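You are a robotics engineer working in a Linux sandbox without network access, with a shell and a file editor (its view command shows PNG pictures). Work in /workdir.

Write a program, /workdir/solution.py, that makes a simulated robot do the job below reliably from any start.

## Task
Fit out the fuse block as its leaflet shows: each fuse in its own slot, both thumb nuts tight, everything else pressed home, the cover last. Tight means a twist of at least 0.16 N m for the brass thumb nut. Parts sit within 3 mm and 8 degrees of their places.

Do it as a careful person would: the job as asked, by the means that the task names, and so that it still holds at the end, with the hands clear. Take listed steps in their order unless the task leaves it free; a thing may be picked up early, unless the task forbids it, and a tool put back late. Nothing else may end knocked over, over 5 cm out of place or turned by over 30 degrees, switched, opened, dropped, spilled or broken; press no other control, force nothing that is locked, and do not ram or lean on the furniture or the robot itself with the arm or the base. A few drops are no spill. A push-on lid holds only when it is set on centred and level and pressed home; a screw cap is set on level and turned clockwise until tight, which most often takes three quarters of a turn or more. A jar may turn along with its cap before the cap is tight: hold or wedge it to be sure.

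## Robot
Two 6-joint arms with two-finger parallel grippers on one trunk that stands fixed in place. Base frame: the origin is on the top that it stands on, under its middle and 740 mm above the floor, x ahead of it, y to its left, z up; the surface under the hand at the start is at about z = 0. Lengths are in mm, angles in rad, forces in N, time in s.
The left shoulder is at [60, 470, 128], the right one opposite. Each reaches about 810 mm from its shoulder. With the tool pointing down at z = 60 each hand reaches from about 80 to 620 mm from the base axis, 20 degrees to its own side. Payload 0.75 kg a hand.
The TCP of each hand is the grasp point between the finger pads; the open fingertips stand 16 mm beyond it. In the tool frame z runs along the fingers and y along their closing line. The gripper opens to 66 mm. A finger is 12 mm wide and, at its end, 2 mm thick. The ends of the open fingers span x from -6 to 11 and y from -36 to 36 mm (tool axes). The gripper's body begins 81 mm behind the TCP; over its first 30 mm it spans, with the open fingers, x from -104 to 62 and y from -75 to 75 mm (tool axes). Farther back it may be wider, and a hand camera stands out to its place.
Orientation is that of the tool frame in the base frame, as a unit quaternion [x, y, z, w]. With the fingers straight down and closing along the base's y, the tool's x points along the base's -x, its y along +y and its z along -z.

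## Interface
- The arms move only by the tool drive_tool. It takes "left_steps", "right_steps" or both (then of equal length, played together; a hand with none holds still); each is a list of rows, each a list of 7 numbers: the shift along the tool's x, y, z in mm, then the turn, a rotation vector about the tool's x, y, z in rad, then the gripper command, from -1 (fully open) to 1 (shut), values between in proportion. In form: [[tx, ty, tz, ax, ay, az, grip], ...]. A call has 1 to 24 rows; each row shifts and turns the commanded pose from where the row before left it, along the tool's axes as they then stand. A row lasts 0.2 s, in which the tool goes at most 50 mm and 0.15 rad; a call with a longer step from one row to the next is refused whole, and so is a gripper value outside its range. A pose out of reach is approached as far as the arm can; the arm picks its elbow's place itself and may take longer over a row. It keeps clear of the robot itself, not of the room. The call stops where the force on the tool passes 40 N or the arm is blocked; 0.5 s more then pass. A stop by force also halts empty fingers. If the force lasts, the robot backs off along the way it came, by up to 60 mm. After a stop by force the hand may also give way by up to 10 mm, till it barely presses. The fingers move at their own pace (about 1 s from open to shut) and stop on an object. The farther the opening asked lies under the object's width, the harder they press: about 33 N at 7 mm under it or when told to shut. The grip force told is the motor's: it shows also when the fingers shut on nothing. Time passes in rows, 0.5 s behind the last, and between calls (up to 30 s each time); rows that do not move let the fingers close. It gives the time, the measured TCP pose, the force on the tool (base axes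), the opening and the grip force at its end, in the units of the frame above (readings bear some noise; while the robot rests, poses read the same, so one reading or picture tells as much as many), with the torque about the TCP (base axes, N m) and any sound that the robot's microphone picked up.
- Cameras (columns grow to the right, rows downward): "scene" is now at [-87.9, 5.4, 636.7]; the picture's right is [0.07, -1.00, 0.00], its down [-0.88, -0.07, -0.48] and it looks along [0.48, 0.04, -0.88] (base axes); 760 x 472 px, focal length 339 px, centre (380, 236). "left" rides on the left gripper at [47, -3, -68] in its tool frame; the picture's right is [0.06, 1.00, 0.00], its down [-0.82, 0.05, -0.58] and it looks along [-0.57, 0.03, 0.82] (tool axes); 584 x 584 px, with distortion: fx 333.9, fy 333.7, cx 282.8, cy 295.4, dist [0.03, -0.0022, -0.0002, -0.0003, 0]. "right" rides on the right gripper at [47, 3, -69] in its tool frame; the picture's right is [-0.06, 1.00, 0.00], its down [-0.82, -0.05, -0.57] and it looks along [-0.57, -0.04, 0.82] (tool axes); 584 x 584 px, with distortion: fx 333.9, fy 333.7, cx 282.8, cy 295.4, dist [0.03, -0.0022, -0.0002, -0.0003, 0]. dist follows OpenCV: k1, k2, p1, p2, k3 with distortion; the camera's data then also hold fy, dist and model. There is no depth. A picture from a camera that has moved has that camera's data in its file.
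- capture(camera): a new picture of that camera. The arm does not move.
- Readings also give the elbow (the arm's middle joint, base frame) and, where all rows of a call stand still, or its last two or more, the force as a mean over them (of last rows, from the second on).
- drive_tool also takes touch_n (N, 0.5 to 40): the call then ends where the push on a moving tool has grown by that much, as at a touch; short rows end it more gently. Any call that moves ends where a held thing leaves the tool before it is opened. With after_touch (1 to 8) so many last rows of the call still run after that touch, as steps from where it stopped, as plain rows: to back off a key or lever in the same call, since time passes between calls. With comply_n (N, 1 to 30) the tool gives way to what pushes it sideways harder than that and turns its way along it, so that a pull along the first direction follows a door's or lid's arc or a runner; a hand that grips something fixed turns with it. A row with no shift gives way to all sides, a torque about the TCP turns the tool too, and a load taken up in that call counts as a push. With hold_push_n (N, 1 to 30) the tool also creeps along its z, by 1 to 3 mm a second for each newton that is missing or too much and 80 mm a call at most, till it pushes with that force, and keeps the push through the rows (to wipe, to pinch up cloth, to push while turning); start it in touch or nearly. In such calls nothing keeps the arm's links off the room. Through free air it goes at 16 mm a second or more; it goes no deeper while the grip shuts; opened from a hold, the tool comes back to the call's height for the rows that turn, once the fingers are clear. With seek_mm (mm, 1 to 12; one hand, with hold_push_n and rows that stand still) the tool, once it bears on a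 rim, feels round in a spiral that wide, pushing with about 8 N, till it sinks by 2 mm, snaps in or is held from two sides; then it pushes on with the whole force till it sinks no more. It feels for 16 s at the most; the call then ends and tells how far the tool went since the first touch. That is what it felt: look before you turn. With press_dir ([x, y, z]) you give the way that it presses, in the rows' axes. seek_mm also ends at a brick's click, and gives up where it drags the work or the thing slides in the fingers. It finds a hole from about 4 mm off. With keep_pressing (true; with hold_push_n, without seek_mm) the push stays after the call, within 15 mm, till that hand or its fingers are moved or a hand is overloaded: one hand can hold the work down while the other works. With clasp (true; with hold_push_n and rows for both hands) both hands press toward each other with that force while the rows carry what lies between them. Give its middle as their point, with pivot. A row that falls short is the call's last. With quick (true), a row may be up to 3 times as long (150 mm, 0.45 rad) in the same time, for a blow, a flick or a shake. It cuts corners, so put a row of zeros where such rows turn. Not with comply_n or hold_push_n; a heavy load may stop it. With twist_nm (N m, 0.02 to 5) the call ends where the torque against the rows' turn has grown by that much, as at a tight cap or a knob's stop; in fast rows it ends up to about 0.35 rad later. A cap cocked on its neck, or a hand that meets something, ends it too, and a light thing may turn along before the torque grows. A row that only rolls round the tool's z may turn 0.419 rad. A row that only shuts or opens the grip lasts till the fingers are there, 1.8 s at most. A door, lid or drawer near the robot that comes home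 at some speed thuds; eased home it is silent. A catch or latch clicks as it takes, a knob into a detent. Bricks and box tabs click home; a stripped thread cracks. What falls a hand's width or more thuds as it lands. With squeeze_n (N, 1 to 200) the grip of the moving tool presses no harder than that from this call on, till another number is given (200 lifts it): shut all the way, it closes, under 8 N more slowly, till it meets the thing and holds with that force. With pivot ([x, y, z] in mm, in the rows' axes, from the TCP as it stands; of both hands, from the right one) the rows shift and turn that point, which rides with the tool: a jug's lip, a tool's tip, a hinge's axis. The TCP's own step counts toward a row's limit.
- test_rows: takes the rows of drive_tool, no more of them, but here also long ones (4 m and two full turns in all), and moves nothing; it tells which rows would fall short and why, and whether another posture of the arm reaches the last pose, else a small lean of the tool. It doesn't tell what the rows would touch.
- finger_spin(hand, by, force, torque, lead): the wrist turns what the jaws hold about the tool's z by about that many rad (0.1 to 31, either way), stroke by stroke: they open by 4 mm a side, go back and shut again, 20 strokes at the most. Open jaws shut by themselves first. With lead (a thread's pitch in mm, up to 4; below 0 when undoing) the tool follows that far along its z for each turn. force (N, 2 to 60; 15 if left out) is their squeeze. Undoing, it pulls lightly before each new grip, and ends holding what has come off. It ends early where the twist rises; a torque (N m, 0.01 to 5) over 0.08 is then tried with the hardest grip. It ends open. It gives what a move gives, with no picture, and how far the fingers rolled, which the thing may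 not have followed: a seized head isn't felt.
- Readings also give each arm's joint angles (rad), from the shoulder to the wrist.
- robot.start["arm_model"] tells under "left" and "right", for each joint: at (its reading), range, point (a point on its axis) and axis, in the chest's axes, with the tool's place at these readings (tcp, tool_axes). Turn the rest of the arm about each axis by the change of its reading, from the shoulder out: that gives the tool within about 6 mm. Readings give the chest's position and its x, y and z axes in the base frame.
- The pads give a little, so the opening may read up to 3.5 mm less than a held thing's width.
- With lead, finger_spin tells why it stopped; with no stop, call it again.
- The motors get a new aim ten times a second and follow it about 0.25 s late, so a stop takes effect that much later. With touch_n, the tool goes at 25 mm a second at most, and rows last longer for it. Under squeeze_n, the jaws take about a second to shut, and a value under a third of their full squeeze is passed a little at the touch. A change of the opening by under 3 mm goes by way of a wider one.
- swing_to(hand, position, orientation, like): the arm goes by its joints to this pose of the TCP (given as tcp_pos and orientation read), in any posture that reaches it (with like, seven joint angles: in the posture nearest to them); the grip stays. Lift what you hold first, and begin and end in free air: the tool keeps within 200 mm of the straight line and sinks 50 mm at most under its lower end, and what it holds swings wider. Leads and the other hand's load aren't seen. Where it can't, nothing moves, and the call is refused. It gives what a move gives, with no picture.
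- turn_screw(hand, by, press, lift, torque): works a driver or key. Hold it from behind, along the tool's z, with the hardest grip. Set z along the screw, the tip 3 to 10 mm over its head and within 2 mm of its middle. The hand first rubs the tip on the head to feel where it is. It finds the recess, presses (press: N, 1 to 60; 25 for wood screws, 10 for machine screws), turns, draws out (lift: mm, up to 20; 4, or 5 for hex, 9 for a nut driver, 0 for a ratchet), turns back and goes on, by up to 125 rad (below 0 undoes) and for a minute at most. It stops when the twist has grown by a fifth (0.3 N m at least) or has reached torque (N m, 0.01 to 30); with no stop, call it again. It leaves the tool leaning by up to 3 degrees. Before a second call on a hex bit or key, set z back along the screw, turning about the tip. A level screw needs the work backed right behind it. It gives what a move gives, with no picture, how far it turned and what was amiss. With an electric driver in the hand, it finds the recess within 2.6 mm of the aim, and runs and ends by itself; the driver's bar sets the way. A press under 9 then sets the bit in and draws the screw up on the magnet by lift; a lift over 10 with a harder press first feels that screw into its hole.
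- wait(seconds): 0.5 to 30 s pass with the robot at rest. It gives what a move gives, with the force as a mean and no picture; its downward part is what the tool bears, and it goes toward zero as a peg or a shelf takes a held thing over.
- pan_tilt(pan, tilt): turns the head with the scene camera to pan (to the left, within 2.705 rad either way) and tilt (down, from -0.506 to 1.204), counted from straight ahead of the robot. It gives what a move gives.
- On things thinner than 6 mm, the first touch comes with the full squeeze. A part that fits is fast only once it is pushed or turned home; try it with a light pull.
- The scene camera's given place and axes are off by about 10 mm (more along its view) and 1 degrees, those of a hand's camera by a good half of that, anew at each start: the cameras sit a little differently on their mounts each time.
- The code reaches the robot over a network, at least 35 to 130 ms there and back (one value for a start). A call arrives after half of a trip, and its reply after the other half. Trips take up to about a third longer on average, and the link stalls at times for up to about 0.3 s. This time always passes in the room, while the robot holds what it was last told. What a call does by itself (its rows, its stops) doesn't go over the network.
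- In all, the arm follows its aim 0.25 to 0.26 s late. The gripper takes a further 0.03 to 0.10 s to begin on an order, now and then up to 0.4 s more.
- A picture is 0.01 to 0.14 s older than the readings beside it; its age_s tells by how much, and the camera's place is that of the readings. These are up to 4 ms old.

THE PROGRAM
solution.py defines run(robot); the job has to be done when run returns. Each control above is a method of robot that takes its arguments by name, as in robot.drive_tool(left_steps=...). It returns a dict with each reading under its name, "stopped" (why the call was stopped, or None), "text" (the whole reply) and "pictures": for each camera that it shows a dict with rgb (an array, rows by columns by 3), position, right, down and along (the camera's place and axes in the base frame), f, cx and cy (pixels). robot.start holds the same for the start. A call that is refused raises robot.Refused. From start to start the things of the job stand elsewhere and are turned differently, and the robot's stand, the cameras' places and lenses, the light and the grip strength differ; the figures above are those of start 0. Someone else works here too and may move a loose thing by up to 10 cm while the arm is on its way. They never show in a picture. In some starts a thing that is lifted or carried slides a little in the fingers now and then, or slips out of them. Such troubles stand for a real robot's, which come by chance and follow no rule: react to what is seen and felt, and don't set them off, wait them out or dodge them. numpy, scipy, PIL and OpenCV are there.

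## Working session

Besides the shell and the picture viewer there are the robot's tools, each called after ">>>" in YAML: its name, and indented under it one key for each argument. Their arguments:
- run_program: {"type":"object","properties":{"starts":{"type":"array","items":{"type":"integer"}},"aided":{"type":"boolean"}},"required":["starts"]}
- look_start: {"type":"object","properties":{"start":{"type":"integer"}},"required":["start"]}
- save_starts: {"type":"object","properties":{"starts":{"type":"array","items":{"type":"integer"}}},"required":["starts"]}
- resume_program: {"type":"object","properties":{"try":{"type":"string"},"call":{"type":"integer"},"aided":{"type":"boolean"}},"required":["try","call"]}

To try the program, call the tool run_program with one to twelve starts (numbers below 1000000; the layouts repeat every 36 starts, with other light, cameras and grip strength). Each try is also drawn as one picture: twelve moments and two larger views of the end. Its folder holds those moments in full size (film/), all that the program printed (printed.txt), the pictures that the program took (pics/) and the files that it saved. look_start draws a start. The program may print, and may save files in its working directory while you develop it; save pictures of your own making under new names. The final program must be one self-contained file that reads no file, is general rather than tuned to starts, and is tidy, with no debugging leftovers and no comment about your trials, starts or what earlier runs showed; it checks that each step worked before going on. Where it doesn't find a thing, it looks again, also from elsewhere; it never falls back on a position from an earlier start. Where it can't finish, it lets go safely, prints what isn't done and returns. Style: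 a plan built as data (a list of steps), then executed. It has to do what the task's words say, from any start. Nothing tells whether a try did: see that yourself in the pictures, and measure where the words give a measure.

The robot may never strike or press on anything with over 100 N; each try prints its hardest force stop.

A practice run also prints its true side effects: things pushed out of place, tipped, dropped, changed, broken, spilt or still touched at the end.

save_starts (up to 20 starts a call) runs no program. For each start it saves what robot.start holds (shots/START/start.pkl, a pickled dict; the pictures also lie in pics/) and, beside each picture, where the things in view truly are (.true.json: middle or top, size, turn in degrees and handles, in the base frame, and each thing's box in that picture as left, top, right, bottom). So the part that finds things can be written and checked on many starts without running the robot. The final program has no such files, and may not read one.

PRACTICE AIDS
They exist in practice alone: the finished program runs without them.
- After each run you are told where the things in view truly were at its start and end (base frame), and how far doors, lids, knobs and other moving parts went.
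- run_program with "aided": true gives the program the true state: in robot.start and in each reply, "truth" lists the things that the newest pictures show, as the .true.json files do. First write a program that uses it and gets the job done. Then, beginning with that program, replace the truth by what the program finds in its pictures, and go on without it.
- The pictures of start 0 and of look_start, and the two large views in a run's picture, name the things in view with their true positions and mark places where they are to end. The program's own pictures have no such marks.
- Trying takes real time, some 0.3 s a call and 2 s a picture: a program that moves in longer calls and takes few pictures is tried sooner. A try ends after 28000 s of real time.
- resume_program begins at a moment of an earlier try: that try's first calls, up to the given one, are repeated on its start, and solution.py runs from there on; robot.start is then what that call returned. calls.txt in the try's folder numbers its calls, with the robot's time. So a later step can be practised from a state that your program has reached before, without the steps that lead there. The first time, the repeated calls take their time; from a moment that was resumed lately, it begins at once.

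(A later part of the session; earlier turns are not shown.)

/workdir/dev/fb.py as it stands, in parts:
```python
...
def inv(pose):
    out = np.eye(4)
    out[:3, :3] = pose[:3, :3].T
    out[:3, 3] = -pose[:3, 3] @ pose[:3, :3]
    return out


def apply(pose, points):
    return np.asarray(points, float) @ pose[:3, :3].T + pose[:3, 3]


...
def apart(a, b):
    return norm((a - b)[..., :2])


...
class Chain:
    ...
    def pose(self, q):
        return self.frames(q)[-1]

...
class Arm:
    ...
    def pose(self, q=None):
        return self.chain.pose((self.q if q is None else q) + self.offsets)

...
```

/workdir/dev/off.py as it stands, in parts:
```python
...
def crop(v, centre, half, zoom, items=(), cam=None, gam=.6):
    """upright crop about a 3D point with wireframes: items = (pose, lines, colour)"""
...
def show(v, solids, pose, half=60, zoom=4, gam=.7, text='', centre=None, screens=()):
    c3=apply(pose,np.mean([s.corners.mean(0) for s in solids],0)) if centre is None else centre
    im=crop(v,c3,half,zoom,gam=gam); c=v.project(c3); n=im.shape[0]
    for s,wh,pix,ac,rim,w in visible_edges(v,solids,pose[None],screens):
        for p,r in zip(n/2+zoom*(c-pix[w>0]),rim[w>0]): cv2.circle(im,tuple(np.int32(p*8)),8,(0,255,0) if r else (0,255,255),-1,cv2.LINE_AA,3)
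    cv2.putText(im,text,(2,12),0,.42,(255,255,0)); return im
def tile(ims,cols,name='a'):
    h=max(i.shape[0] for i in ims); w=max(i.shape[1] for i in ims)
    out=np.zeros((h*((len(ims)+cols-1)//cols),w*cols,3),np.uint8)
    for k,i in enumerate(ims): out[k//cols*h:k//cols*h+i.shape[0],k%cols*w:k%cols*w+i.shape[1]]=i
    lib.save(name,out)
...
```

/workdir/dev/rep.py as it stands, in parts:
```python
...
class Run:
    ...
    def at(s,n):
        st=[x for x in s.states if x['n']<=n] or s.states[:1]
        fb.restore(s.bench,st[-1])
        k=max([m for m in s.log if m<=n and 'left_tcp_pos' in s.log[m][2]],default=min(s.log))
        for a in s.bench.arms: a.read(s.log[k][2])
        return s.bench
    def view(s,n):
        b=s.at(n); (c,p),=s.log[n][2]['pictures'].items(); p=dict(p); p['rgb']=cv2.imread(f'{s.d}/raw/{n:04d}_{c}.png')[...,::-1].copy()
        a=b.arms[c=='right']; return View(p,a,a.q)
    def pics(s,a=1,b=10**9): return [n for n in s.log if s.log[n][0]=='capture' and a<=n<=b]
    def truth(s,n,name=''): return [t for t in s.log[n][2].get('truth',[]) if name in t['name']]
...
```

```bash
cd /workdir/dev; cat off.py | head -70; cat > h1.py <<'E'
from rep import *
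r=Run('031_start99'); ims=[]
for n in r.pics(612,623):
    v=r.view(n); print(n,v.pose[:3,3],r.truth(n,'green'))
    ims.append(crop(v,np.array([365,3,20.]),60,4) )
show(tile(ims,4))
print(r.bench.block)
E
python3 h1.py
```

```text
import lib, pickle, glob
from fb import *
class _R: pass
def last(k=-1): return sorted(glob.glob('/workdir/runs/*'))[k]
def load(d):
    log=lib.read_log(d)
    r=_R(); r.start=log[0][3]
    arms={h:Arm(r,h) for h in ('left','right')}
    c=pickle.load(open(d+'/cal.pkl','rb'))
    for h,a in arms.items(): a.offsets,a.mount,a.given_mount=c['arms'][h]
    V={}
    for n,cam,p,rr in lib.load_pics(d):
        if n==0 or cam=='scene': continue
        for a in arms.values(): a.read(rr)
        a=arms[cam]; V[n]=View(p,a,a.q); V[n].truth=rr.get('truth'); V[n].tools={h:b.pose() for h,b in arms.items()}
    for h,a in arms.items():
        a.table_colour=c.get('table',{}).get(h)
    return V,c['block'],arms
def wbox(x,y,z0,z1,cx=0,cy=0):
    c=np.array([[cx+a*x/2,cy+b*y/2,z] for z in (z0,z1) for a,b in ((1,1),(1,-1),(-1,-1),(-1,1))])
    return [c[[0,1,2,3,0]],c[[4,5,6,7,4]]]+[c[[i,i+4]] for i in range(4)]
def ring(r,z,cx=0,cy=0):
    t=np.linspace(0,2*PI,40); return [np.c_[cx+r*np.cos(t),cy+r*np.sin(t),z+0*t]]
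def print_lines():
    return sum([wbox(l,w,0,0,x,y)[:1] for x,y,l,w,_ in block_print()],[])
def crop(v, centre, half, zoom, items=(), cam=None, gam=.6):
    """upright crop about a 3D point with wireframes: items = (pose, lines, colour)"""
    c=v.project(np.array(centre,float),cam); n=int(2*half*zoom)
    M=np.array([[-zoom,0,n/2+zoom*c[0]],[0,-zoom,n/2+zoom*c[1]]])
    im=cv2.warpAffine(v.rgb,M,(n,n),flags=cv2.INTER_CUBIC); im=np.uint8((im/255.)**gam*255)
    for pose,lines,col in items:
        for l in lines:
            p=v.project(apply(pose,l),cam)@M[:,:2].T+M[:,2]
            cv2.polylines(im,[np.int32(p*8)],False,col,1,cv2.LINE_AA,3)
    return im
def grid(im, u0, v0, res, step=10):
    im=im.copy()
    for k in range(-400,400,step):
        j=int((k-u0)/res); i=int((v0-k)/res)
        if 0<=j<im.shape[1]: im[::4,j]=(255,0,0); cv2.putText(im,str(k),(j+1,10),0,.35,(255,255,0))
        if 0<=i<im.shape[0]: im[i,::4]=(255,0,0); cv2.putText(im,str(k),(0,i-1),0,.35,(255,255,0))
    return im
def plane(v, cam, o, eu, ev, u0, u1, v0, v1, res, step=10, gam=.6):
    us=np.arange(u0,u1,res); vs=np.arange(v1,v0,-res)
    X=np.array(o)+us[None,:,None]*np.array(eu)+vs[:,None,None]*np.array(ev)
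    im=cv2.remap(v.rgb,*np.moveaxis(v.project(X,cam).astype(np.float32),-1,0),cv2.INTER_CUBIC)
    return grid(np.uint8((im/255.)**gam*255),u0,v1,res,step)
RED=(255,0,0); GRN=(0,255,0)
def show(v, solids, pose, half=60, zoom=4, gam=.7, text='', centre=None, screens=()):
    c3=apply(pose,np.mean([s.corners.mean(0) for s in solids],0)) if centre is None else centre
    im=crop(v,c3,half,zoom,gam=gam); c=v.project(c3); n=im.shape[0]
    for s,wh,pix,ac,rim,w in visible_edges(v,solids,pose[None],screens):
        for p,r in zip(n/2+zoom*(c-pix[w>0]),rim[w>0]): cv2.circle(im,tuple(np.int32(p*8)),8,(0,255,0) if r else (0,255,255),-1,cv2.LINE_AA,3)
    cv2.putText(im,text,(2,12),0,.42,(255,255,0)); return im
def tile(ims,cols,name='a'):
    h=max(i.shape[0] for i in ims); w=max(i.shape[1] for i in ims)
    out=np.zeros((h*((len(ims)+cols-1)//cols),w*cols,3),np.uint8)
    for k,i in enumerate(ims): out[k//cols*h:k//cols*h+i.shape[0],k%cols*w:k%cols*w+i.shape[1]]=i
    lib.save(name,out)
def dataset(pattern='013'):
    for d in sorted(glob.glob(f'/workdir/runs/{pattern}_*')):
        V,B,arms=load(d); idx,T=pickle.load(open(d+'/index.pkl','rb'))
        for a in arms.values(): a.table_colour=np.median([V[c].table_colour() for c,k,t in idx if k=='survey' and V[c].arm is a],0).astype(np.float32)
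        yield d.split('start')[1],V,B,arms,idx,T
616 [345.19  44.66 166.1 ] [{'name': 'green fuse', 'centre': [361.0, 11.0, 18.0], 'size': [6.0, 19.0, 20.0], 'yaw': 57.0, 'tilt': 0, 'foot_top_z': [8.0, 28.0]}]
618 [410.05  21.85 166.98] [{'name': 'green fuse', 'centre': [361.0, 11.0, 18.0], 'size': [6.0, 19.0, 20.0], 'yaw': 57.0, 'tilt': 0, 'foot_top_z': [8.0, 28.0]}]
621 [344.69  43.46 151.64] [{'name': 'green fuse', 'centre': [361.0, 11.0, 18.0], 'size': [6.0, 19.0, 20.0], 'yaw': 57.0, 'tilt': 0, 'foot_top_z': [8.0, 28.0]}]
623 [409.05  19.36 159.85] [{'name': 'green fuse', 'centre': [361.0, 11.0, 18.0], 'size': [6.0, 19.0, 20.0], 'yaw': 57.0, 'tilt': 0, 'foot_top_z': [8.0, 28.0]}]Traceback (most recent call last):
  File "/workdir/dev/h1.py", line 6, in <module>
    show(tile(ims,4))
    ~~~~^^^^^^^^^^^^^
TypeError: show() missing 2 required positional arguments: 'solids' and 'pose'
```

```bash
cd /workdir/dev; cat > h1.py <<'E'
from rep import *
r=Run('031_start99'); ims=[]
for n in r.pics(612,623):
    v=r.view(n)
    ims.append(crop(v,np.array([365,3,20.]),40,5) )
tile(ims,4)
print(r.bench.block)
E
python3 h1.py
```

```text
[[  1.     0.02   0.   300.17]
 [ -0.02   1.     0.    -1.11]
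 [  0.     0.     1.    40.  ]
 [  0.     0.     0.     1.  ]]
```

View /workdir/view/a.png

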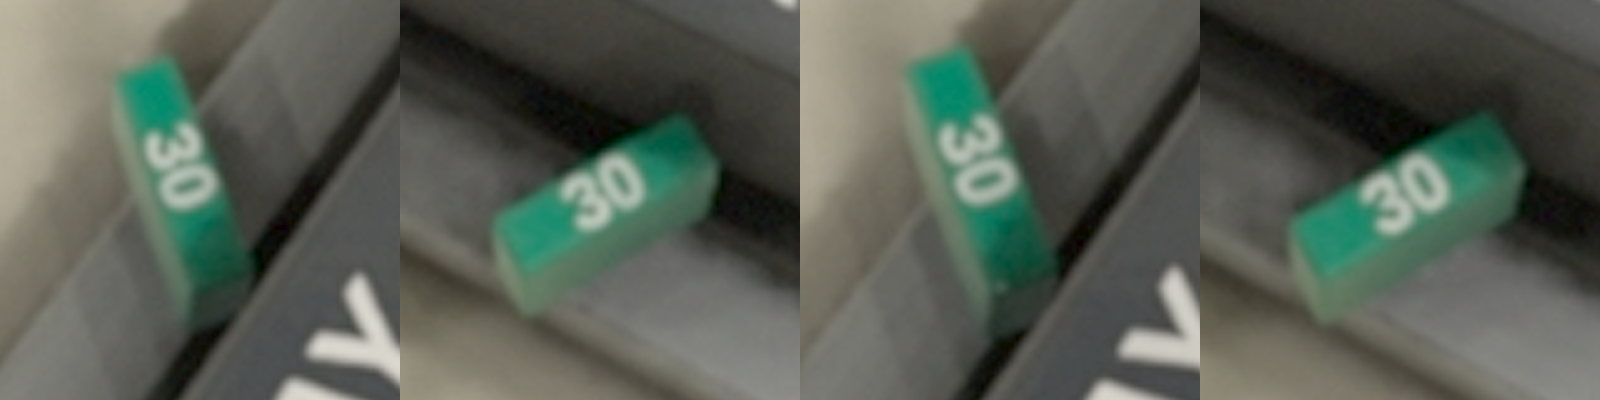

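```bash
cd /workdir; for s in 102 72 99 41 44 52 98; do echo "== $s"; grep -B7 -A3 "SETBACK" runs/031_start$s/out.txt | grep -v "stroke\|red fuse\|green fuse\|orange fuse [0-9]" | cut -c1-170 | head -${N:-44}; done | head -170
```

```text
== 102
 534  882.5 level stud boot [ 302.25 -188.88    1.07] 0.794
 534  882.5 plan stud boot 6 5.306
 534  882.5 pick right [ 303.37 -191.7    20.63] z [-0.1   0.24 -0.97] x [ 0.36 -0.9  -0.26] 29 3.435 [ 0.69  0.21  2.07  0.41  0.82 -1.52]
 537  890.8 hover right [-0.01 -0.52  0.  ] 0.0 0.589
 539  894.5 down [-0.12  0.82  0.63]
 541  896.5 shut [-2.32  0.1  -0.03] 14.0 23.1
 543  900.2 STOP stopped in row 7 (right hand): the held thing left the tool; the commanded pose is now the measured one
 543  900.2 SETBACK the right arm stopped in row 7 (right hand): the held thing left the tool
 550  908.9 at seat [-3.01 -1.84 -4.06] 0.224
 550  908.9 look at stud boot [ 312. -438.    0.] 0.79252815
 554  919.5 level stud boot [ 311.65 -439.07    0.37] 0.762
--
 612 1018.0 look at white fuse [234. -24.   8.] 0.45311347
 616 1029.6 level white fuse [230.15  -5.98  13.41] 0.304
 616 1029.6 free [229.43 -22.85   8.86] [ 0.01 -0.25  0.97] 0.65
 616 1029.6 plan white fuse 12 10.05
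 616 1029.6 pick left [229.82 -22.57  36.93] z [ 0.27 -0.02 -0.96] x [-0.96  0.03 -0.27] 33 7.342 [ 1.31  0.62  1.32 -0.22  1.15  1.43]
 620 1043.6 hover left [-0.02 -0.27  0.  ] 0.084 0.646
 624 1049.6 down [ 0.39 -0.78  8.25]
 625 1051.0 SETBACK the fingers do not get down beside the white fuse
 626 1052.5 look at white fuse [232.86 -22.82   0.  ] 1
 631 1063.6 level white fuse [230.3  -35.98  12.6 ] 0.317
 631 1063.6 free [229.6  -23.17   9.11] [ 0.01 -0.23  0.97] 0.656
 631 1063.6 plan white fuse 10 10.134
 631 1063.6 pick left [223.49 -22.75  35.37] z [ 0.28 -0.02 -0.96] x [ 0.96 -0.03  0.28] 33 7.39 [ 1.33  0.61  1.33 -0.24  1.15 -1.69]
 636 1079.0 hover left [0.69 0.45 0.  ] -0.869 0.567
 640 1085.3 down [-0.52 -1.87 18.22]
 641 1087.1 SETBACK the fingers do not get down beside the white fuse
 642 1088.6 look at white fuse [232.85 -23.17   0.  ] 1
 647 1101.3 level white fuse [230.02 -36.35  13.12] 0.318
 647 1101.3 free [229.48 -22.63   9.26] [0.   0.24 0.97] 0.662
--
 700 1229.7 in hand -1.416 0.538
 700 1229.7    truth blue fuse [ 1.7  -4.1   0.11] 2 -90.0
 700 1229.7 block here [-0.98  0.14  0.33] [-0.16  0.38 -0.15]
 700 1229.7 insert left [ 0.   -0.71 -0.71] 5.65 [ 1.03  0.4   1.68  0.93  0.5  -1.17]
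 703 1233.7    over [-0.35  0.52 12.05] [ 0.    0.19 -0.15] [2.3, -2.7, 0.2] 18.1 
 704 1235.3    6 [0.38 0.12 7.51] [ 0.14 -0.09  0.13] [0.0, -0.1, 3.4] 18.1 
 706 1253.0    seek [10.99 -2.44 -0.46] [1.65 0.4  1.44] [0.0, -0.8, -0.1] 18.0 
 707 1254.8 SETBACK the blue fuse has given way in the fingers
 707 1254.8 put left [146.15  75.     2.9 ] 2.868
 714 1267.4 look at blue fuse [160.  75.   0.] 1
 718 1274.2 level blue fuse [150.04  73.93   3.38] 0.705
--
== 72
  49  119.7 plan main fuse strip 7 2.23
  49  119.7 pick right [ 222.07 -380.44   19.25] z [-0.11 -0.24 -0.97] x [-0.4  -0.88  0.26] 32 1.255 [ 0.63 -0.11  2.51 -0.14  0.96 -0.44]
  52  126.9 hover right [-0.33 -0.24  0.  ] -0.096 0.672
  55  131.4 down [-0.27  0.31  0.68]
  57  133.2 shut [-0.56 -0.15  0.06] 16.5 32.8
  59  137.7 STOP stopped in row 12 (right hand): the held thing left the tool; the commanded pose is now the measured one
  59  137.7 HEARD thud
  59  137.7 SETBACK the right arm stopped in row 12 (right hand): the held thing left the tool
  60  139.0 look at main fuse strip [ 273.01 -252.18    0.  ] 1
  69  159.2 look at main fuse strip [ 245.01 -334.18    0.  ] 0.7418007
  73  171.3 level main fuse strip [ 245.93 -335.78   -1.49] 0.606
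--
 322  605.2    14 [ 0.7  -0.1  21.21] [-0.21 -0.48  0.13] [-0.8, -2.0, 10.4] 22.0 
 323  612.8    seek [-0.1  -2.23  3.27] [-0.24 -1.48 -0.37] [-0.1, 2.0, -0.6] 22.3 
 324  614.6    9 [-0.62 -1.65  7.66] [-0.07  0.03  0.05] [-0.2, -3.1, -1.0] 21.8 
 325  615.8    5 [-0.55 -1.93  3.4 ] [-0.05  0.17  0.05] [0.0, -0.7, 8.0] 21.8 
 326  617.1    0 [ 0.01 -2.02  3.17] [-0.1  -0.11  0.04] [1.2, -3.0, 13.0] 21.8 
 327  618.1    press [-0.61 -1.83  3.78] [-0.06  0.05  0.05] [0.7, -0.9, -1.5] 21.8 
 328  619.0    press [-0.66 -1.89  3.17] [0.   0.14 0.03] [-0.1, -0.4, 10.4] 21.8 
 329  621.2 SETBACK the thumb nut does not go home
 329  621.2 put right [ 410. -360.    0.] 0.145
 338  637.3 look at thumb nut [ 410. -360.    0.] 1
 342  642.5 level thumb nut [ 413.31 -359.17   -1.71] 0.62
--
 375  710.4    14 [ 0.71  0.5  13.17] [ 0.11 -0.03  0.09] [-0.6, -0.1, 1.0] 22.0 
 376  711.8    9 [-0.06  0.51  9.49] [0.11 0.04 0.17] [-1.0, -0.3, 1.5] 22.0 
 377  713.3    5 [0.44 0.19 7.68] [ 0.02 -0.03  0.19] [-1.0, -2.7, 6.0] 22.0 
 378  720.6    seek [-0.   -0.11  2.96] [ 0.12  0.88 -0.11] [-0.3, -0.4, 4.5] 22.0 
 379  721.9    0 [ 0.18 -0.08  2.77] [ 0.04 -0.46 -0.12] [1.2, 2.9, 4.5] 22.0 
 380  722.9    press [ 0.2  -0.08  2.75] [ 0.03 -0.49 -0.12] [1.1, 1.6, -1.0] 22.0 
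 381  723.9    press [ 0.2  -0.08  2.66] [ 0.03 -0.48 -0.12] [-0.7, 0.4, 12.7] 22.0 
 382  726.0 SETBACK the thumb nut does not go home
 382  726.0 put right [ 410. -360.    0.] 0.148
 391  741.2 look at thumb nut [ 410. -360.    0.] 1
 395  746.4 level thumb nut [ 409.52 -359.94   -1.72] 0.626
== 99
 428  739.5 SETBACK the nut is not between the fingers
 434  748.9 at seat [ 0.06 -0.91 -4.75] 0.657
 437  757.4 block here [-0.37 -0.37 -0.15] [ 0.02  0.09 -0.08]
--
 609 1098.6    seek [ 0.04 -0.14 -0.16] [-0.99  0.04 -0.45] [-1.1, -0.2, 0.6] 17.5 snap
 618 1113.7 free [368.55   1.07  31.52] [-0.36  0.03 -0.93] 0.55
 623 1140.3 free [367.84   1.51  30.82] [ 0.3  -0.02 -0.95] 0.531
 628 1168.1 free [365.87   3.13  30.83] [ 0.06 -0.02 -1.  ] 0.525
 633 1195.0 free [367.92   1.59  31.07] [ 0.3  -0.02 -0.95] 0.532
 638 1221.7 free [367.98   1.53  30.53] [ 0.29 -0.01 -0.96] 0.538
 643 1247.7 free [368.85   1.28  32.2 ] [ 0.36 -0.02 -0.93] 0.533
 648 1273.7 free [366.73   2.47  31.19] [ 0.19 -0.01 -0.98] 0.535
 650 1296.6 END cpu 232 real 1571
== 41
  65  152.6    0 [-0.19 -0.77  1.21] [-0.07 -0.05 -0.01] [-1.2, -2.2, 6.0] 16.7 
  68  156.2 ===== thumb nut at (28, -73) cpu 52 real 332 MB 299
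  68  156.2 look at thumb nut [  66. -104.    0.] 0.79676396
  72  163.9 level thumb nut [  65.4  -105.63    0.53] 0.648
  72  163.9 plan thumb nut 14 0.568
  72  163.9 pick right [  68.58 -106.03   21.  ] z [ 0. -0. -1.] x [-0.99  0.13 -0.  ] 37 0.153 [ 1.57  0.24  1.99 -0.02  0.87  1.71]
  75  168.8 hover right [-4.13 -1.79  0.  ] 0.0 0.05
  75  168.8 SETBACK the thumb nut is not where it was seen
  76  170.6 look at thumb nut [  65.4  -105.63    0.  ] 1
  80  177.9 look at thumb nut [ 118.   -121.63    0.  ] 0.85900235
  84  185.6 level thumb nut [ 118.19 -121.86   -0.03] 0.646
== 44
 467  814.9 ===== stud boot at (28, -73) cpu 59 real 982 MB 288
 467  814.9 look at stud boot [ 304. -140.    0.] 0.8303926
 472  823.5 level stud boot [ 304.76 -137.88    2.03] 0.772
 472  823.5 plan stud boot 13 1.469
 472  823.5 pick right [ 301.81 -136.64   21.  ] z [-0.  0. -1.] x [ 0.92 -0.39 -0.  ] 29 0.117 [ 0.95  0.37  1.78  0.01  0.98 -1.73]
 475  833.2 hover right [-10.22  -6.49   0.  ] 0.0 0.031
 475  833.2 SETBACK the stud boot is not where it was seen
 476  834.9 look at stud boot [ 304.76 -137.88    0.  ] 1
 480  841.1 look at stud boot [ 134. -304.    0.] 0.77041477
 484  852.3 level stud boot [ 133.9  -303.48    1.15] 0.751
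--
 736 1399.3    over [-1.67 -1.09 11.64] [-0.31  0.13 -0.52] [1.4, 1.4, -0.1] 18.1 
 737 1400.9    6 [ 0.3  -1.62  9.05] [-0.6  -0.14 -0.09] [0.3, 0.9, 3.0] 18.1 
 738 1408.6    seek [ 0.05 -2.03  4.4 ] [-1.08  0.09 -0.09] [0.0, -1.1, -1.5] 18.1 
 739 1410.0    0 [-0.   -2.39  4.32] [-0.71 -0.08 -0.  ] [-0.6, -3.0, 4.5] 18.1 
 741 1427.5    seek [ 0.32 -0.3   4.83] [-2.56 -0.85  0.44] [0.0, -1.7, -0.4] 18.1 
 742 1428.5    press [0.54 0.04 4.68] [-1.87  1.08  2.04] [-1.9, 9.8, 19.6] 18.1 
 743 1429.5    press [ 0.81 -0.29  4.93] [-1.09  3.75  4.43] [-1.9, 8.5, 31.5] 18.2 
 744 1431.2 SETBACK the orange fuse has given way in the fingers
 744 1431.2 put right [ 518.85 -355.      2.9 ] 2.883
 752 1446.4 look at orange fuse [ 505. -355.    0.] 1
 756 1451.8 level orange fuse [ 523.38 -354.92    2.8 ] 0.674
== 52
 273  483.1    over [-0.3   0.8  25.56] [ 0.23  0.24 -0.1 ] [0.1, 0.4, 0.7] 22.7 
 274  485.1    14 [ 0.39  0.37 14.58] [-0.11 -0.09  0.17] [-0.7, -0.8, -0.2] 22.7 
 275  486.5    9 [ 0.2   0.52 10.48] [ 0.09 -0.08  0.07] [1.0, 0.1, 1.1] 22.7 
 276  487.9    5 [0.82 0.42 6.5 ] [ 0.09 -0.19 -0.03] [0.2, 0.6, 0.4] 22.7 
 277  489.5    0 [0.22 0.27 2.96] [-0.02 -0.18  0.08] [-0.2, -1.8, 8.4] 22.7 
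 278  490.5    press [0.67 0.03 3.18] [-0.13 -0.3   0.09] [1.0, 0.8, -0.9] 22.7 
 279  491.5    press [0.77 0.33 3.03] [ 0.54 -0.58  0.94] [-2.4, 2.3, 6.9] 22.7 
 280  493.7 SETBACK the thumb nut does not go home
 280  493.7 put right [110. -85.   0.] 0.687
 287  505.0 look at thumb nut [110. -85.   0.] 1
 292  517.2 level thumb nut [109.6  -84.88  -0.91] 0.636
--
 489  858.3 SETBACK the nut is not between the fingers
 495  867.3 at seat [ 0.84 -1.1  -4.72] 0.783
 498  875.9 block here [ 0.79 -0.58 -0.07] [ 0.06 -0.02 -0.01]
--
 700 1269.0 level orange fuse [374.13 191.17   2.22] 0.691
 700 1269.0 pick left [376.43 179.08  17.5 ] z [-0.  0. -1.] x [ 0.19 -0.98 -0.  ] 33 0.471 [0.73 0.42 1.7  0.03 1.03 2.47]
 704 1292.2 hover left [-0.16 -0.43  0.  ] 0.987 0.562
 708 1297.6 down [-2.07  0.73 -2.15]
 710 1299.4 shut [ 1.05  1.36 -1.11] 18.0 32.8
 711 1301.0 SETBACK there is no room to put the orange fuse down
 711 1301.0 put left [465.   343.85   2.9 ] 1.189
 718 1311.9 look at orange fuse [465. 330.   0.] 1
 722 1319.6 level orange fuse [465.39 343.17   2.69] 0.691
 722 1319.6 pick left [465.6  330.87  17.5 ] z [-0.  0. -1.] x [ 0.02 -1.   -0.  ] 33 0.125 [0.31 0.42 1.71 0.03 1.02 1.89]
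 726 1340.5 hover left [-0.16 -1.    0.  ] 0.82 0.647
 730 1345.9 down [-0.24 -0.73 -1.66]
 732 1348.1 shut [-0.24 -0.28 -1.33] 18.0 32.6
 733 1349.7 SETBACK there is no room to put the orange fuse down
 733 1349.7 put left [465.   353.85   2.9 ] 1.516
 740 1359.2 look at orange fuse [465. 340.   0.] 1
 744 1366.7 level orange fuse [464.74 354.37   1.82] 0.714
 744 1366.7 pick left [465.58 342.1   17.5 ] z [-0.  0. -1.] x [ 0.07 -1.   -0.  ] 33 0.123 [0.29 0.41 1.73 0.03 1.02 1.91]
 748 1388.0 hover left [-0.16 -0.51  0.  ] 0.505 0.637
 752 1393.6 down [-0.18 -0.82 -1.06]
 754 1395.6 shut [-0.59 -0.84 -1.43] 17.9 32.5
 755 1397.2 SETBACK there is no room to put the orange fuse down
 755 1397.2 put left [460.   363.85   2.9 ] 1.671
```

```bash
cd /workdir; for p in "85 red" "98 orange" "98 yellow" "98 green"; do set -- $p; echo "== $p"; awk "/=====/{c=0} /===== $2 fuse/{c=1} c==1" runs/031_start$1/out.txt | tail -7 | cut -c1-170; done; cd dev; cat > h2.py <<'E'
from rep import *
for nm,k,a in (('031_start85','red fuse',684),('031_start98','orange fuse',0),('031_start98','yellow fuse',0)):
    r=Run(nm); last=None
    for n in sorted(r.log):
        t=r.truth(n,k)
        if t and t[0]['centre'][2]>40 and t[0]['centre'][2]<47 and t[0]['tilt']<20:
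            s=(tuple(t[0]['centre']),t[0]['tilt'],tuple(t[0]['foot_top_z']))
            if s!=last: print(nm,k,n,r.log[n][0],s,r.log[n][2].get('heard'))
            last=s
E
python3 h2.py
```

```text
== 85 red
 683 1285.1 in hand 0.068 0.762
 683 1285.1    truth red fuse [ 0.45 -0.73 -0.17] 1 -91.0
 683 1285.1 block here [ 1.11  0.62 -0.01] [ 0.03 -0.09  0.22]
 683 1285.1 insert left [ 0.   -0.71 -0.71] 5.655 [ 0.96  0.2   2.02  1.08  0.47 -1.51]
 685 1288.2    over [ 0.53  0.48 11.52] [ 0.02 -0.02 -0.25] [-2.1, 2.0, 0.2] 18.0 
 686 1289.9    6 [0.88 0.21 6.81] [ 0.2  -0.06 -0.23] [0.5, -1.0, 2.6] 18.0 
 687 1301.8    seek [-0.3   1.55  0.98] [ 0.84 -0.29 -0.74] [-0.4, -2.5, 0.0] 18.0 snap
== 98 orange
 750 1413.0 in hand 0.714 0.718
 750 1413.0    truth orange fuse [ 1.51  2.72 -0.92] 1 -90.0
 750 1413.0 block here [ 0.22 -0.53  0.53] [-0.17 -0.06  0.16]
 750 1413.0 insert left [-0.01 -0.71 -0.71] 5.636 [ 1.01  0.32  1.83  0.96  0.5  -1.36]
 751 1415.1    over [ 0.44  0.88 11.  ] [ 0.12  0.05 -0.14] [-0.4, -0.5, 0.6] 17.7 
 752 1416.5    6 [ 0.48 -0.07  7.22] [-0.09  0.12 -0.19] [0.1, -0.8, 1.6] 17.7 
 753 1424.1    seek [-0.78  1.31  1.24] [ 0.82  0.37 -0.31] [-1.2, 3.8, 2.8] 17.7 snap
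== 98 yellow
 791 1501.1 in hand -0.157 0.547
 791 1501.1    truth yellow fuse [1.07 4.23 1.57] 1 -90.0
 791 1501.1 block here [0.33 0.14 0.12] [-0.03 -0.11  0.16]
 791 1501.1 insert left [-0.01 -0.71 -0.71] 5.628 [ 0.98  0.27  1.92  1.02  0.5  -1.44]
 792 1503.2    over [-0.29  0.86 12.25] [-0.08  0.22 -0.1 ] [-0.6, 0.1, 0.4] 17.9 
 793 1504.8    6 [ 0.4  -0.69  5.74] [-0.17 -0.12  0.12] [0.2, -0.8, 1.7] 17.9 
 794 1509.9    seek [-0.15  0.46  0.54] [ 0.43  0.11 -0.1 ] [-0.1, -0.6, 1.5] 17.9 snap
== 98 green
 710 1320.0 in hand -0.462 0.589
 710 1320.0    truth green fuse [1.5  3.7  1.89] 1 -90.0
 710 1320.0 block here [ 0.61  0.16 -0.02] [-0.   -0.18  0.15]
 710 1320.0 insert left [-0.01 -0.71 -0.71] 5.639 [ 1.03  0.36  1.77  0.91  0.51 -1.28]
 712 1323.6    over [ 0.35 -0.85  9.89] [-0.24 -0.16 -0.06] [-1.5, 1.2, 1.7] 17.5 
 713 1325.0    6 [-1.58 -0.14  6.5 ] [-0.06  0.2   0.17] [0.8, -0.9, 0.9] 17.5 
 714 1333.6    seek [-0.2   2.2  -0.77] [ 0.61  0.29 -0.7 ] [1.0, 0.5, 2.0] 17.5 snap
031_start85 red fuse 687 drive_tool ((271.0, 30.0, 44.0), 11, (34.0, 55.0)) snap
031_start85 red fuse 689 drive_tool ((271.0, 31.0, 45.0), 1, (35.0, 54.0)) None
031_start98 orange fuse 753 drive_tool ((271.0, -16.0, 45.0), 9, (34.0, 55.0)) snap
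031_start98 orange fuse 754 drive_tool ((271.0, -16.0, 44.0), 9, (34.0, 55.0)) None
031_start98 orange fuse 755 drive_tool ((271.0, -15.0, 45.0), 1, (35.0, 54.0)) None
031_start98 yellow fuse 794 drive_tool ((271.0, 9.0, 45.0), 6, (35.0, 55.0)) snap
031_start98 yellow fuse 795 drive_tool ((271.0, 9.0, 45.0), 6, (34.0, 55.0)) None
031_start98 yellow fuse 796 drive_tool ((271.0, 8.0, 45.0), 1, (35.0, 54.0)) None
```

```bash
cd /workdir; echo NUT final z; for f in runs/031_*/out.txt runs/026_*/out.txt; do awk '/=====/{c=0} /===== thumb/{c=1} c==1' $f | grep -E "^ *[0-9]+ +[0-9.]+    0 \[" | sed 's/.*   0 \[\([^]]*\)\].*/\1/' | awk '{printf "%s ", $3}'; done; echo; for s in 99 52; do grep -B5 "nut is not between" runs/031_start$s/out.txt | cut -c1-150; done; cd dev; cat > h3.py <<'E'
from rep import *
for nm,ns in (('031_start99',range(422,430)),('031_start52',range(483,491)),('031_start102',range(938,945))):
    r=Run(nm)
    for n in ns:
        nm_,kw,x=r.log[n]; s='left' if nm.endswith('102') else 'right'
        print(n,nm_,{k:(len(v) if 'steps' in k else v) for k,v in kw.items() if k not in('position','orientation','like')},x.get(s+'_tcp_pos'),x.get(s+'_opening'),x.get(s+'_contact_force'),x.get('stopped'), x.get('text','')[:0])
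print(r.log[943][2]['text'][:900])
E
python3 h3.py
```

```text
NUT final z
2.01 2.08 1.07 1.76 1.38 2.49 -0.74 2.46 3.08 2.82 2.96 1.28 3.06 2.91 3.17 4.17 2.77 1.66 1.22 2.39 1.51 2.23 2.06 1.87 1.36 0.85 2.46 
 404  696.7 stroke 20 89.143 [ 0.97 -0.39 -0.  ] 22.4 0.05 False 
 408  703.6 stroke 20 89.073 [0.87 0.75 2.4 ] 21.9 0.03 False 
 412  709.1 stroke 20 89.134 [1.   1.31 3.59] 21.9 0.08 False 
 419  720.7 stroke 20 89.142 [ 0.7  -0.95 -1.01] 22.6 0.09 False 
 423  727.0 stroke 20 89.432 [0.65 0.53 2.57] 22.2 0.05 False 
 428  739.5 SETBACK the nut is not between the fingers
 457  792.8 stroke 20 89.162 [ 1.35 -0.89 -0.37] 22.4 0.01 False 
 461  803.9 stroke 20 88.661 [1.51 0.08 1.93] 22.2 0.02 False 
 465  810.7 stroke 20 89.042 [1.39 0.21 2.23] 22.3 -0.03 True 
 473  827.5 stroke 200 33.758 [ 0.27 -1.88  1.29] 22.1 0.08 False 
 484  846.7 stroke 20 89.137 [ 1.3  -0.82 -0.37] 22.0 0.06 False 
 489  858.3 SETBACK the nut is not between the fingers
422 drive_tool {'right_steps': 1, 'squeeze_n': 20} [263.7, -63.7, 64.0] 22.1 [-0.4, -1.2, 4.9] None 
423 drive_tool {'right_steps': 6, 'twist_nm': 0.1} [263.7, -63.0, 63.5] 22.2 [-0.6, -1.2, 6.5] None 
424 drive_tool {'right_steps': 1} [262.4, -61.9, 63.4] 30.2 [0.7, 0.8, 0.1] None 
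425 drive_tool {'right_steps': 4} [262.7, -63.4, 62.2] 30.2 [0.2, -0.3, 1.1] None 
426 drive_tool {'right_steps': 7} [265.0, -62.9, 84.5] 30.2 [-0.7, 0.6, -1.6] None 
427 drive_tool {'right_steps': 6} [265.4, -63.6, 66.7] 30.3 [0.4, -0.1, 3.0] None 
428 drive_tool {'right_steps': 1, 'squeeze_n': 20} [266.3, -64.2, 66.5] 26.5 [0.2, -2.0, 5.7] None 
429 drive_tool {'right_steps': 1} [266.3, -63.9, 66.6] 30.6 [-0.5, 1.0, -0.1] None 
483 drive_tool {'right_steps': 1, 'squeeze_n': 20} [215.1, -163.7, 66.2] 22.0 [-1.3, 0.3, 9.0] None 
484 drive_tool {'right_steps': 6, 'twist_nm': 0.1} [214.8, -164.5, 65.7] 22.0 [-1.7, -2.5, 8.4] None 
485 drive_tool {'right_steps': 1} [213.7, -164.1, 63.6] 29.9 [0.1, -0.1, 0.7] None 
486 drive_tool {'right_steps': 4} [213.0, -164.4, 62.8] 29.9 [0.2, -0.3, 0.0] None 
487 drive_tool {'right_steps': 6} [215.5, -162.8, 82.9] 29.9 [-0.7, -0.3, -1.7] None 
488 drive_tool {'right_steps': 6} [216.4, -164.2, 66.6] 29.9 [-0.6, -0.3, 2.2] None 
489 drive_tool {'right_steps': 1, 'squeeze_n': 20} [217.0, -165.1, 66.0] 26.7 [-0.8, -0.9, 9.5] None 
490 drive_tool {'right_steps': 1} [217.4, -164.9, 65.1] 30.9 [-0.1, 0.8, 0.6] None 
938 drive_tool {'left_steps': 1} [149.4, 340.1, 93.0] 27.1 [0.0, -0.2, 0.8] None 
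939 drive_tool {'left_steps': 21} [148.4, 352.2, 47.7] 27.1 [-0.1, 0.1, 1.4] None 
940 capture {'camera': 'left'} None None None None 
941 drive_tool {'left_steps': 7} [139.5, 357.5, 30.7] 27.1 [0.5, -0.9, 1.0] None 
942 drive_tool {'left_steps': 3} [138.4, 358.0, 29.7] 27.1 [0.7, -0.1, 0.6] None 
943 drive_tool {'left_steps': 4} [138.3, 357.9, 26.3] 27.1 [0.2, 0.0, 1.1] None 
944 drive_tool {'left_steps': 4} [137.8, 357.5, 26.0] 27.1 [0.0, 0.2, 1.2] None 
clock: 1763.4
left_tcp_pos: [138.3, 357.9, 26.3]
left_orientation: [0.168, 0.948, 0.029, -0.269]
left_contact_force: [0.2, 0.0, 1.1]
left_torque: [0.01, 0.01, 0.0]
left_opening: 27.1
left_finger_force: 0.1
left_joint angles: [0.67, -0.065, 0.0, 2.531, 0.213, 1.197, 0.188]
left_elbow: [92.9, 444.8, 430.3]
left hand out of reach, approached as far as the arm can: row 3 (row 3: the arm would meet the robot's body; short by 4.0 mm and 0.0 rad)
right_tcp_pos: [328.7, -420.3, 282.7]
right_orientation: [-0.023, 0.999, 0.03, -0.005]
right_contact_force: [-0.8, 0.2, 0.0]
right_torque: [0.01, -0.02, -0.01]
right_opening: 32.7
right_finger_force: 0.0
right_joint angles: [0.14, -0.269, 0.0, 1.676, 0.059, 1.738, 0.103]
right_elbow: [36.8, -473.3, 433.6]
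left joints allow a turn about the tool's z of: [1.222, 0.0]
chest position: [0.2, 0.0, 128.0]
chest axes: [[1.0, 0.0, 0.0], [0.0, 1.0, 0.0], [0.0, 0
```

```bash
cd /workdir/dev; cat > h1.py <<'E'
from rep import *
r=Run('031_start51'); ims=[]
for n,c in [(n,[340,-501,7.]) for n in r.pics(72,79)]+[(n,[369,-541,7.]) for n in r.pics(88,98)]:
    v=r.view(n); print(n,v.pose[:3,3],[(t['centre'],t['tilt'],t['size']) for t in r.truth(n,'nut')])
    ims.append(crop(v,np.array(c),40,4) )
tile(ims,4)
E
python3 h1.py
```

```text
74 [ 301.92 -494.51  163.45] [([342.0, -497.0, 7.0], 0, [24.0, 24.0, 13.0]), ([407.0, -126.0, 7.0], 0, [24.0, 24.0, 13.0])]
76 [ 353.02 -461.51  161.13] [([342.0, -497.0, 7.0], 0, [24.0, 24.0, 13.0]), ([407.0, -126.0, 7.0], 0, [24.0, 24.0, 13.0])]
79 [ 306.97 -501.26  121.82] [([342.0, -497.0, 7.0], 0, [24.0, 24.0, 13.0]), ([407.0, -126.0, 7.0], 0, [24.0, 24.0, 13.0])]
89 [ 301.97 -497.55  163.01] [([372.0, -537.0, 7.0], 180, [24.0, 24.0, 13.0]), ([407.0, -126.0, 7.0], 0, [24.0, 24.0, 13.0])]
91 [ 342.91 -541.8   161.43] [([372.0, -537.0, 7.0], 180, [24.0, 24.0, 13.0]), ([407.0, -126.0, 7.0], 0, [24.0, 24.0, 13.0])]
93 [ 326.83 -531.07  159.81] [([372.0, -537.0, 7.0], 180, [24.0, 24.0, 13.0]), ([407.0, -126.0, 7.0], 0, [24.0, 24.0, 13.0])]
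95 [ 364.97 -579.72  160.21] [([372.0, -537.0, 7.0], 180, [24.0, 24.0, 13.0]), ([407.0, -126.0, 7.0], 0, [24.0, 24.0, 13.0])]
98 [ 339.82 -525.51  122.67] [([372.0, -537.0, 7.0], 180, [24.0, 24.0, 13.0]), ([407.0, -126.0, 7.0], 0, [24.0, 24.0, 13.0])]
```

View /workdir/view/a.png

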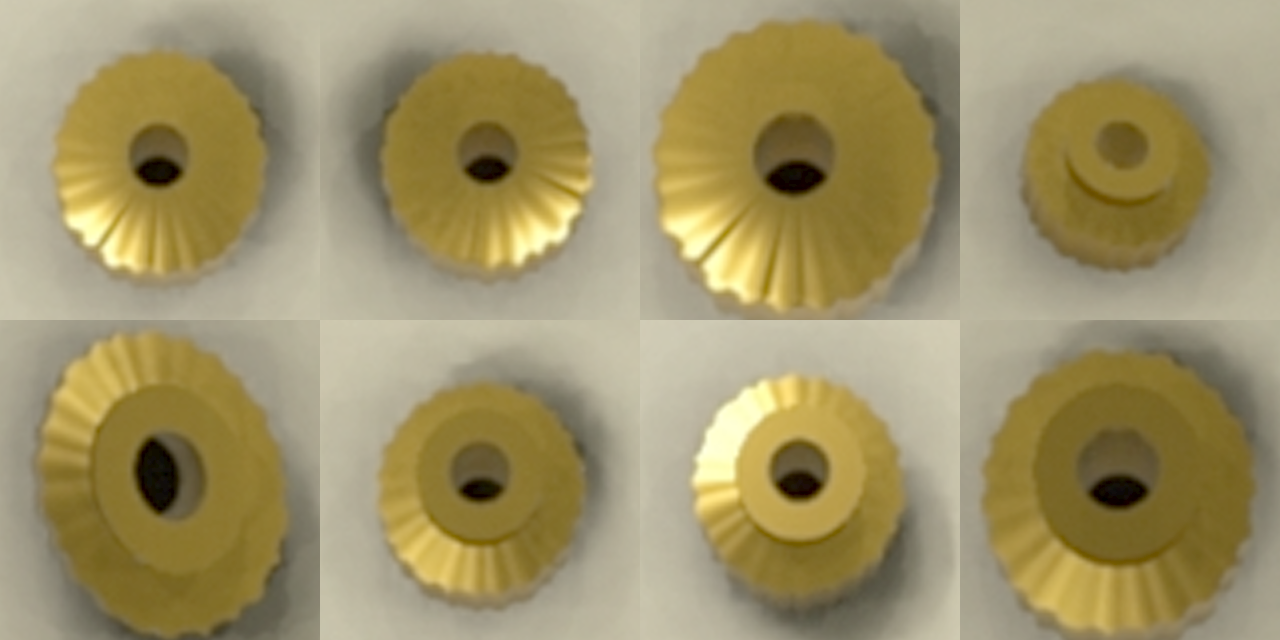

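```bash
cd /workdir/dev; cat > h4.py <<'E'
from rep import *
r=Run('031_start52'); b=r.at(700)
for h in sorted(b.hints,key=lambda h:-h.score):
    if h.score>0.45: print(h.kind.name,round(h.score,2),h.point,apply(inv(b.block),h.point))
print('--- all runs: strong false hints')
for d in sorted(glob.glob('/workdir/runs/031_*')):
    r=Run(d); T={}
    for n in r.log:
        for t in r.log[n][2].get('truth') or []: T.setdefault(n,[]).append(t)
    seen=set()
    for st in r.states:
        ts=[np.array(t['centre']) for n in T if n<=st['n'] for t in T[n] if t['name'] not in('leaflet','fuse rest')]
        ts=np.unique(np.array(ts),axis=0)
        for n,s,p in st['hints']:
            if s>0.5 and p[2]<40 and apart(ts,p).min()>25 and (n,tuple(p.round(-1))) not in seen:
                seen.add((n,tuple(p.round(-1)))); print(d[-3:],st['n'],n,round(s,2),p,apply(inv(st['block']),p))
E
python3 h4.py 2>&1 | head -70
```

```text
cover 1 [ 389.16 -286.39   -1.54] [ 150.38 -188.67  -41.54]
red fuse 0.86 [350.  58.   0.] [107.49 155.27 -40.  ]
orange fuse 0.85 [378. 180.   0.] [134.17 277.57 -40.  ]
yellow fuse 0.85 [370. -56.   0.] [128.73  41.5  -40.  ]
relay 0.79 [424. 184.   0.] [180.12 282.07 -40.  ]
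relay 0.77 [144.  98.   0.] [-98.93 193.04 -40.  ]
flasher 0.74 [144.  98.   0.] [-98.93 193.04 -40.  ]
flasher 0.67 [394.   4.   0.] [152.07 101.75 -40.  ]
flasher 0.65 [296. -46.  14.] [ 54.62  50.7  -26.  ]
flasher 0.56 [298.  -6.  14.] [ 56.19  90.71 -26.  ]
flasher 0.56 [ 310. -230.    0.] [  70.61 -133.14  -40.  ]
cover 0.56 [ 238. -298.    0.] [  -0.65 -201.92  -40.  ]
cover 0.56 [173.94 -54.79   8.  ] [-67.33  40.58 -32.  ]
cover 0.55 [ 244. -242.    0.] [   4.75 -145.86  -40.  ]
cover 0.54 [  30. -150.    0.] [-210.24  -56.18  -40.  ]
flasher 0.54 [186. -47.  14.] [-55.36  48.5  -26.  ]
cover 0.54 [ 302. -232.    0.] [  62.64 -135.23  -40.  ]
cover 0.53 [380. 502.   0.] [132.68 599.57 -40.  ]
cover 0.51 [ 134. -370.    0.] [-103.86 -275.04  -40.  ]
cover 0.51 [ 215.94 -206.79    8.  ] [ -23.69 -110.95  -32.  ]
cover 0.51 [ 180. -242.    0.] [ -59.25 -146.55  -40.  ]
flasher 0.5 [ 295.94 -144.79   14.  ] [ 55.64 -48.09 -26.  ]
cover 0.5 [576. 496.   0.] [328.74 595.7  -40.  ]
cover 0.5 [324. -10.   0.] [ 82.23  87.   -40.  ]
flasher 0.5 [295.94 -70.79  14.  ] [ 54.83  25.9  -26.  ]
cover 0.49 [ 342. -294.    0.] [ 103.31 -196.79  -40.  ]
relay 0.48 [182. -41.  14.] [-59.43  54.46 -26.  ]
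flasher 0.47 [ 242. -230.    0.] [   2.62 -133.88  -40.  ]
cover 0.47 [  90. -362.    0.] [-147.94 -267.52  -40.  ]
cover 0.47 [ -40. -196.    0.] [-279.73 -102.93  -40.  ]
flasher 0.47 [316. 132.  14.] [ 72.69 228.9  -26.  ]
flasher 0.47 [280.  46.   0.] [ 37.63 142.52 -40.  ]
cover 0.46 [204.  15.   8.] [-38.03 110.7  -32.  ]
cover 0.46 [   4. -358.    0.] [-233.98 -264.45  -40.  ]
cover 0.46 [344. 170.   0.] [100.28 267.2  -40.  ]
flasher 0.46 [ 264. -240.    0.] [  24.73 -143.64  -40.  ]
cover 0.45 [  44. -346.    0.] [-194.11 -252.02  -40.  ]
cover 0.45 [ 276. -356.    0.] [  37.98 -259.5   -40.  ]
flasher 0.45 [ 180. -240.    0.] [ -59.27 -144.55  -40.  ]
--- all runs: strong false hints
102 44 cover 0.59 [606. 534.   0.] [312.7  578.52 -40.  ]
102 44 cover 0.55 [ -38. -218.    0.] [-332.01 -172.87  -40.  ]
102 44 cover 0.53 [182. 552.   0.] [-111.28  596.92  -40.  ]
102 289 cover 0.65 [ 366. -146.    0.] [  72.06 -101.26  -40.  ]
102 289 cover 0.5 [ 274. -210.    0.] [ -20.   -165.17  -40.  ]
102 576 flasher 0.53 [ 290. -160.   17.] [  -3.95 -115.18  -23.  ]
102 576 relay 0.57 [ 256.01 -153.79    8.  ] [ -37.93 -108.94  -32.  ]
102 576 flasher 0.53 [ 264.01 -151.79    8.  ] [ -29.93 -106.95  -32.  ]
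102 601 relay 0.53 [ 260.01 -167.79    8.  ] [ -33.95 -122.94  -32.  ]
102 601 flasher 0.57 [ 268.01 -167.79    8.  ] [ -25.95 -122.95  -32.  ]
102 601 flasher 0.5 [ 324.01 -167.79    8.  ] [  30.05 -123.    -32.  ]
102 601 cover 0.58 [444.01 -65.79   0.  ] [150.15 -21.11 -40.  ]
102 601 cover 0.53 [206.01 -49.79   0.  ] [-87.84  -4.89 -40.  ]
102 666 cover 0.55 [ 524. -460.    0.] [ 229.76 -415.4   -40.  ]
102 666 red fuse 0.75 [ 294.85 -163.17   17.  ] [   0.9  -118.36  -23.  ]
102 754 flasher 0.51 [350.  -8.  14.] [ 56.19  36.76 -26.  ]
102 849 relay 0.57 [220.  67.   0.] [-73.74 111.88 -40.  ]
t41 44 cover 0.61 [614. 530.   0.] [315.43 581.06 -40.  ]
t41 44 cover 0.56 [182. 548.   0.] [-116.74  594.29  -40.  ]
t41 68 cover 0.55 [ 384. -144.    0.] [ 92.88 -95.43 -40.  ]
t41 282 cover 0.56 [150.   -75.63   0.  ] [-141.86  -29.65  -40.  ]
t41 615 cover 0.58 [  -8. -378.    0.] [-296.51 -333.75  -40.  ]
t41 701 cover 0.61 [444. 162.   0.] [149.5  211.21 -40.  ]
t41 743 flasher 0.54 [ 280. -162.   17.] [ -10.91 -114.58  -23.  ]
t41 783 cover 0.56 [242. 106.   0.] [-51.87 152.98 -40.  ]
t41 822 cover 0.55 [262. 260.  14.] [-33.57 307.19 -26.  ]
t43 44 white fuse 0.57 [ 648. -270.    0.] [ 404.56 -172.28  -40.  ]
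t43 44 cover 0.62 [580. 496.   0.] [331.44 593.25 -40.  ]
t43 44 cover 0.57 [526. 496.   0.] [277.44 592.89 -40.  ]
t43 44 cover 0.54 [ 182. -238.    0.] [ -61.64 -143.4   -40.  ]
```

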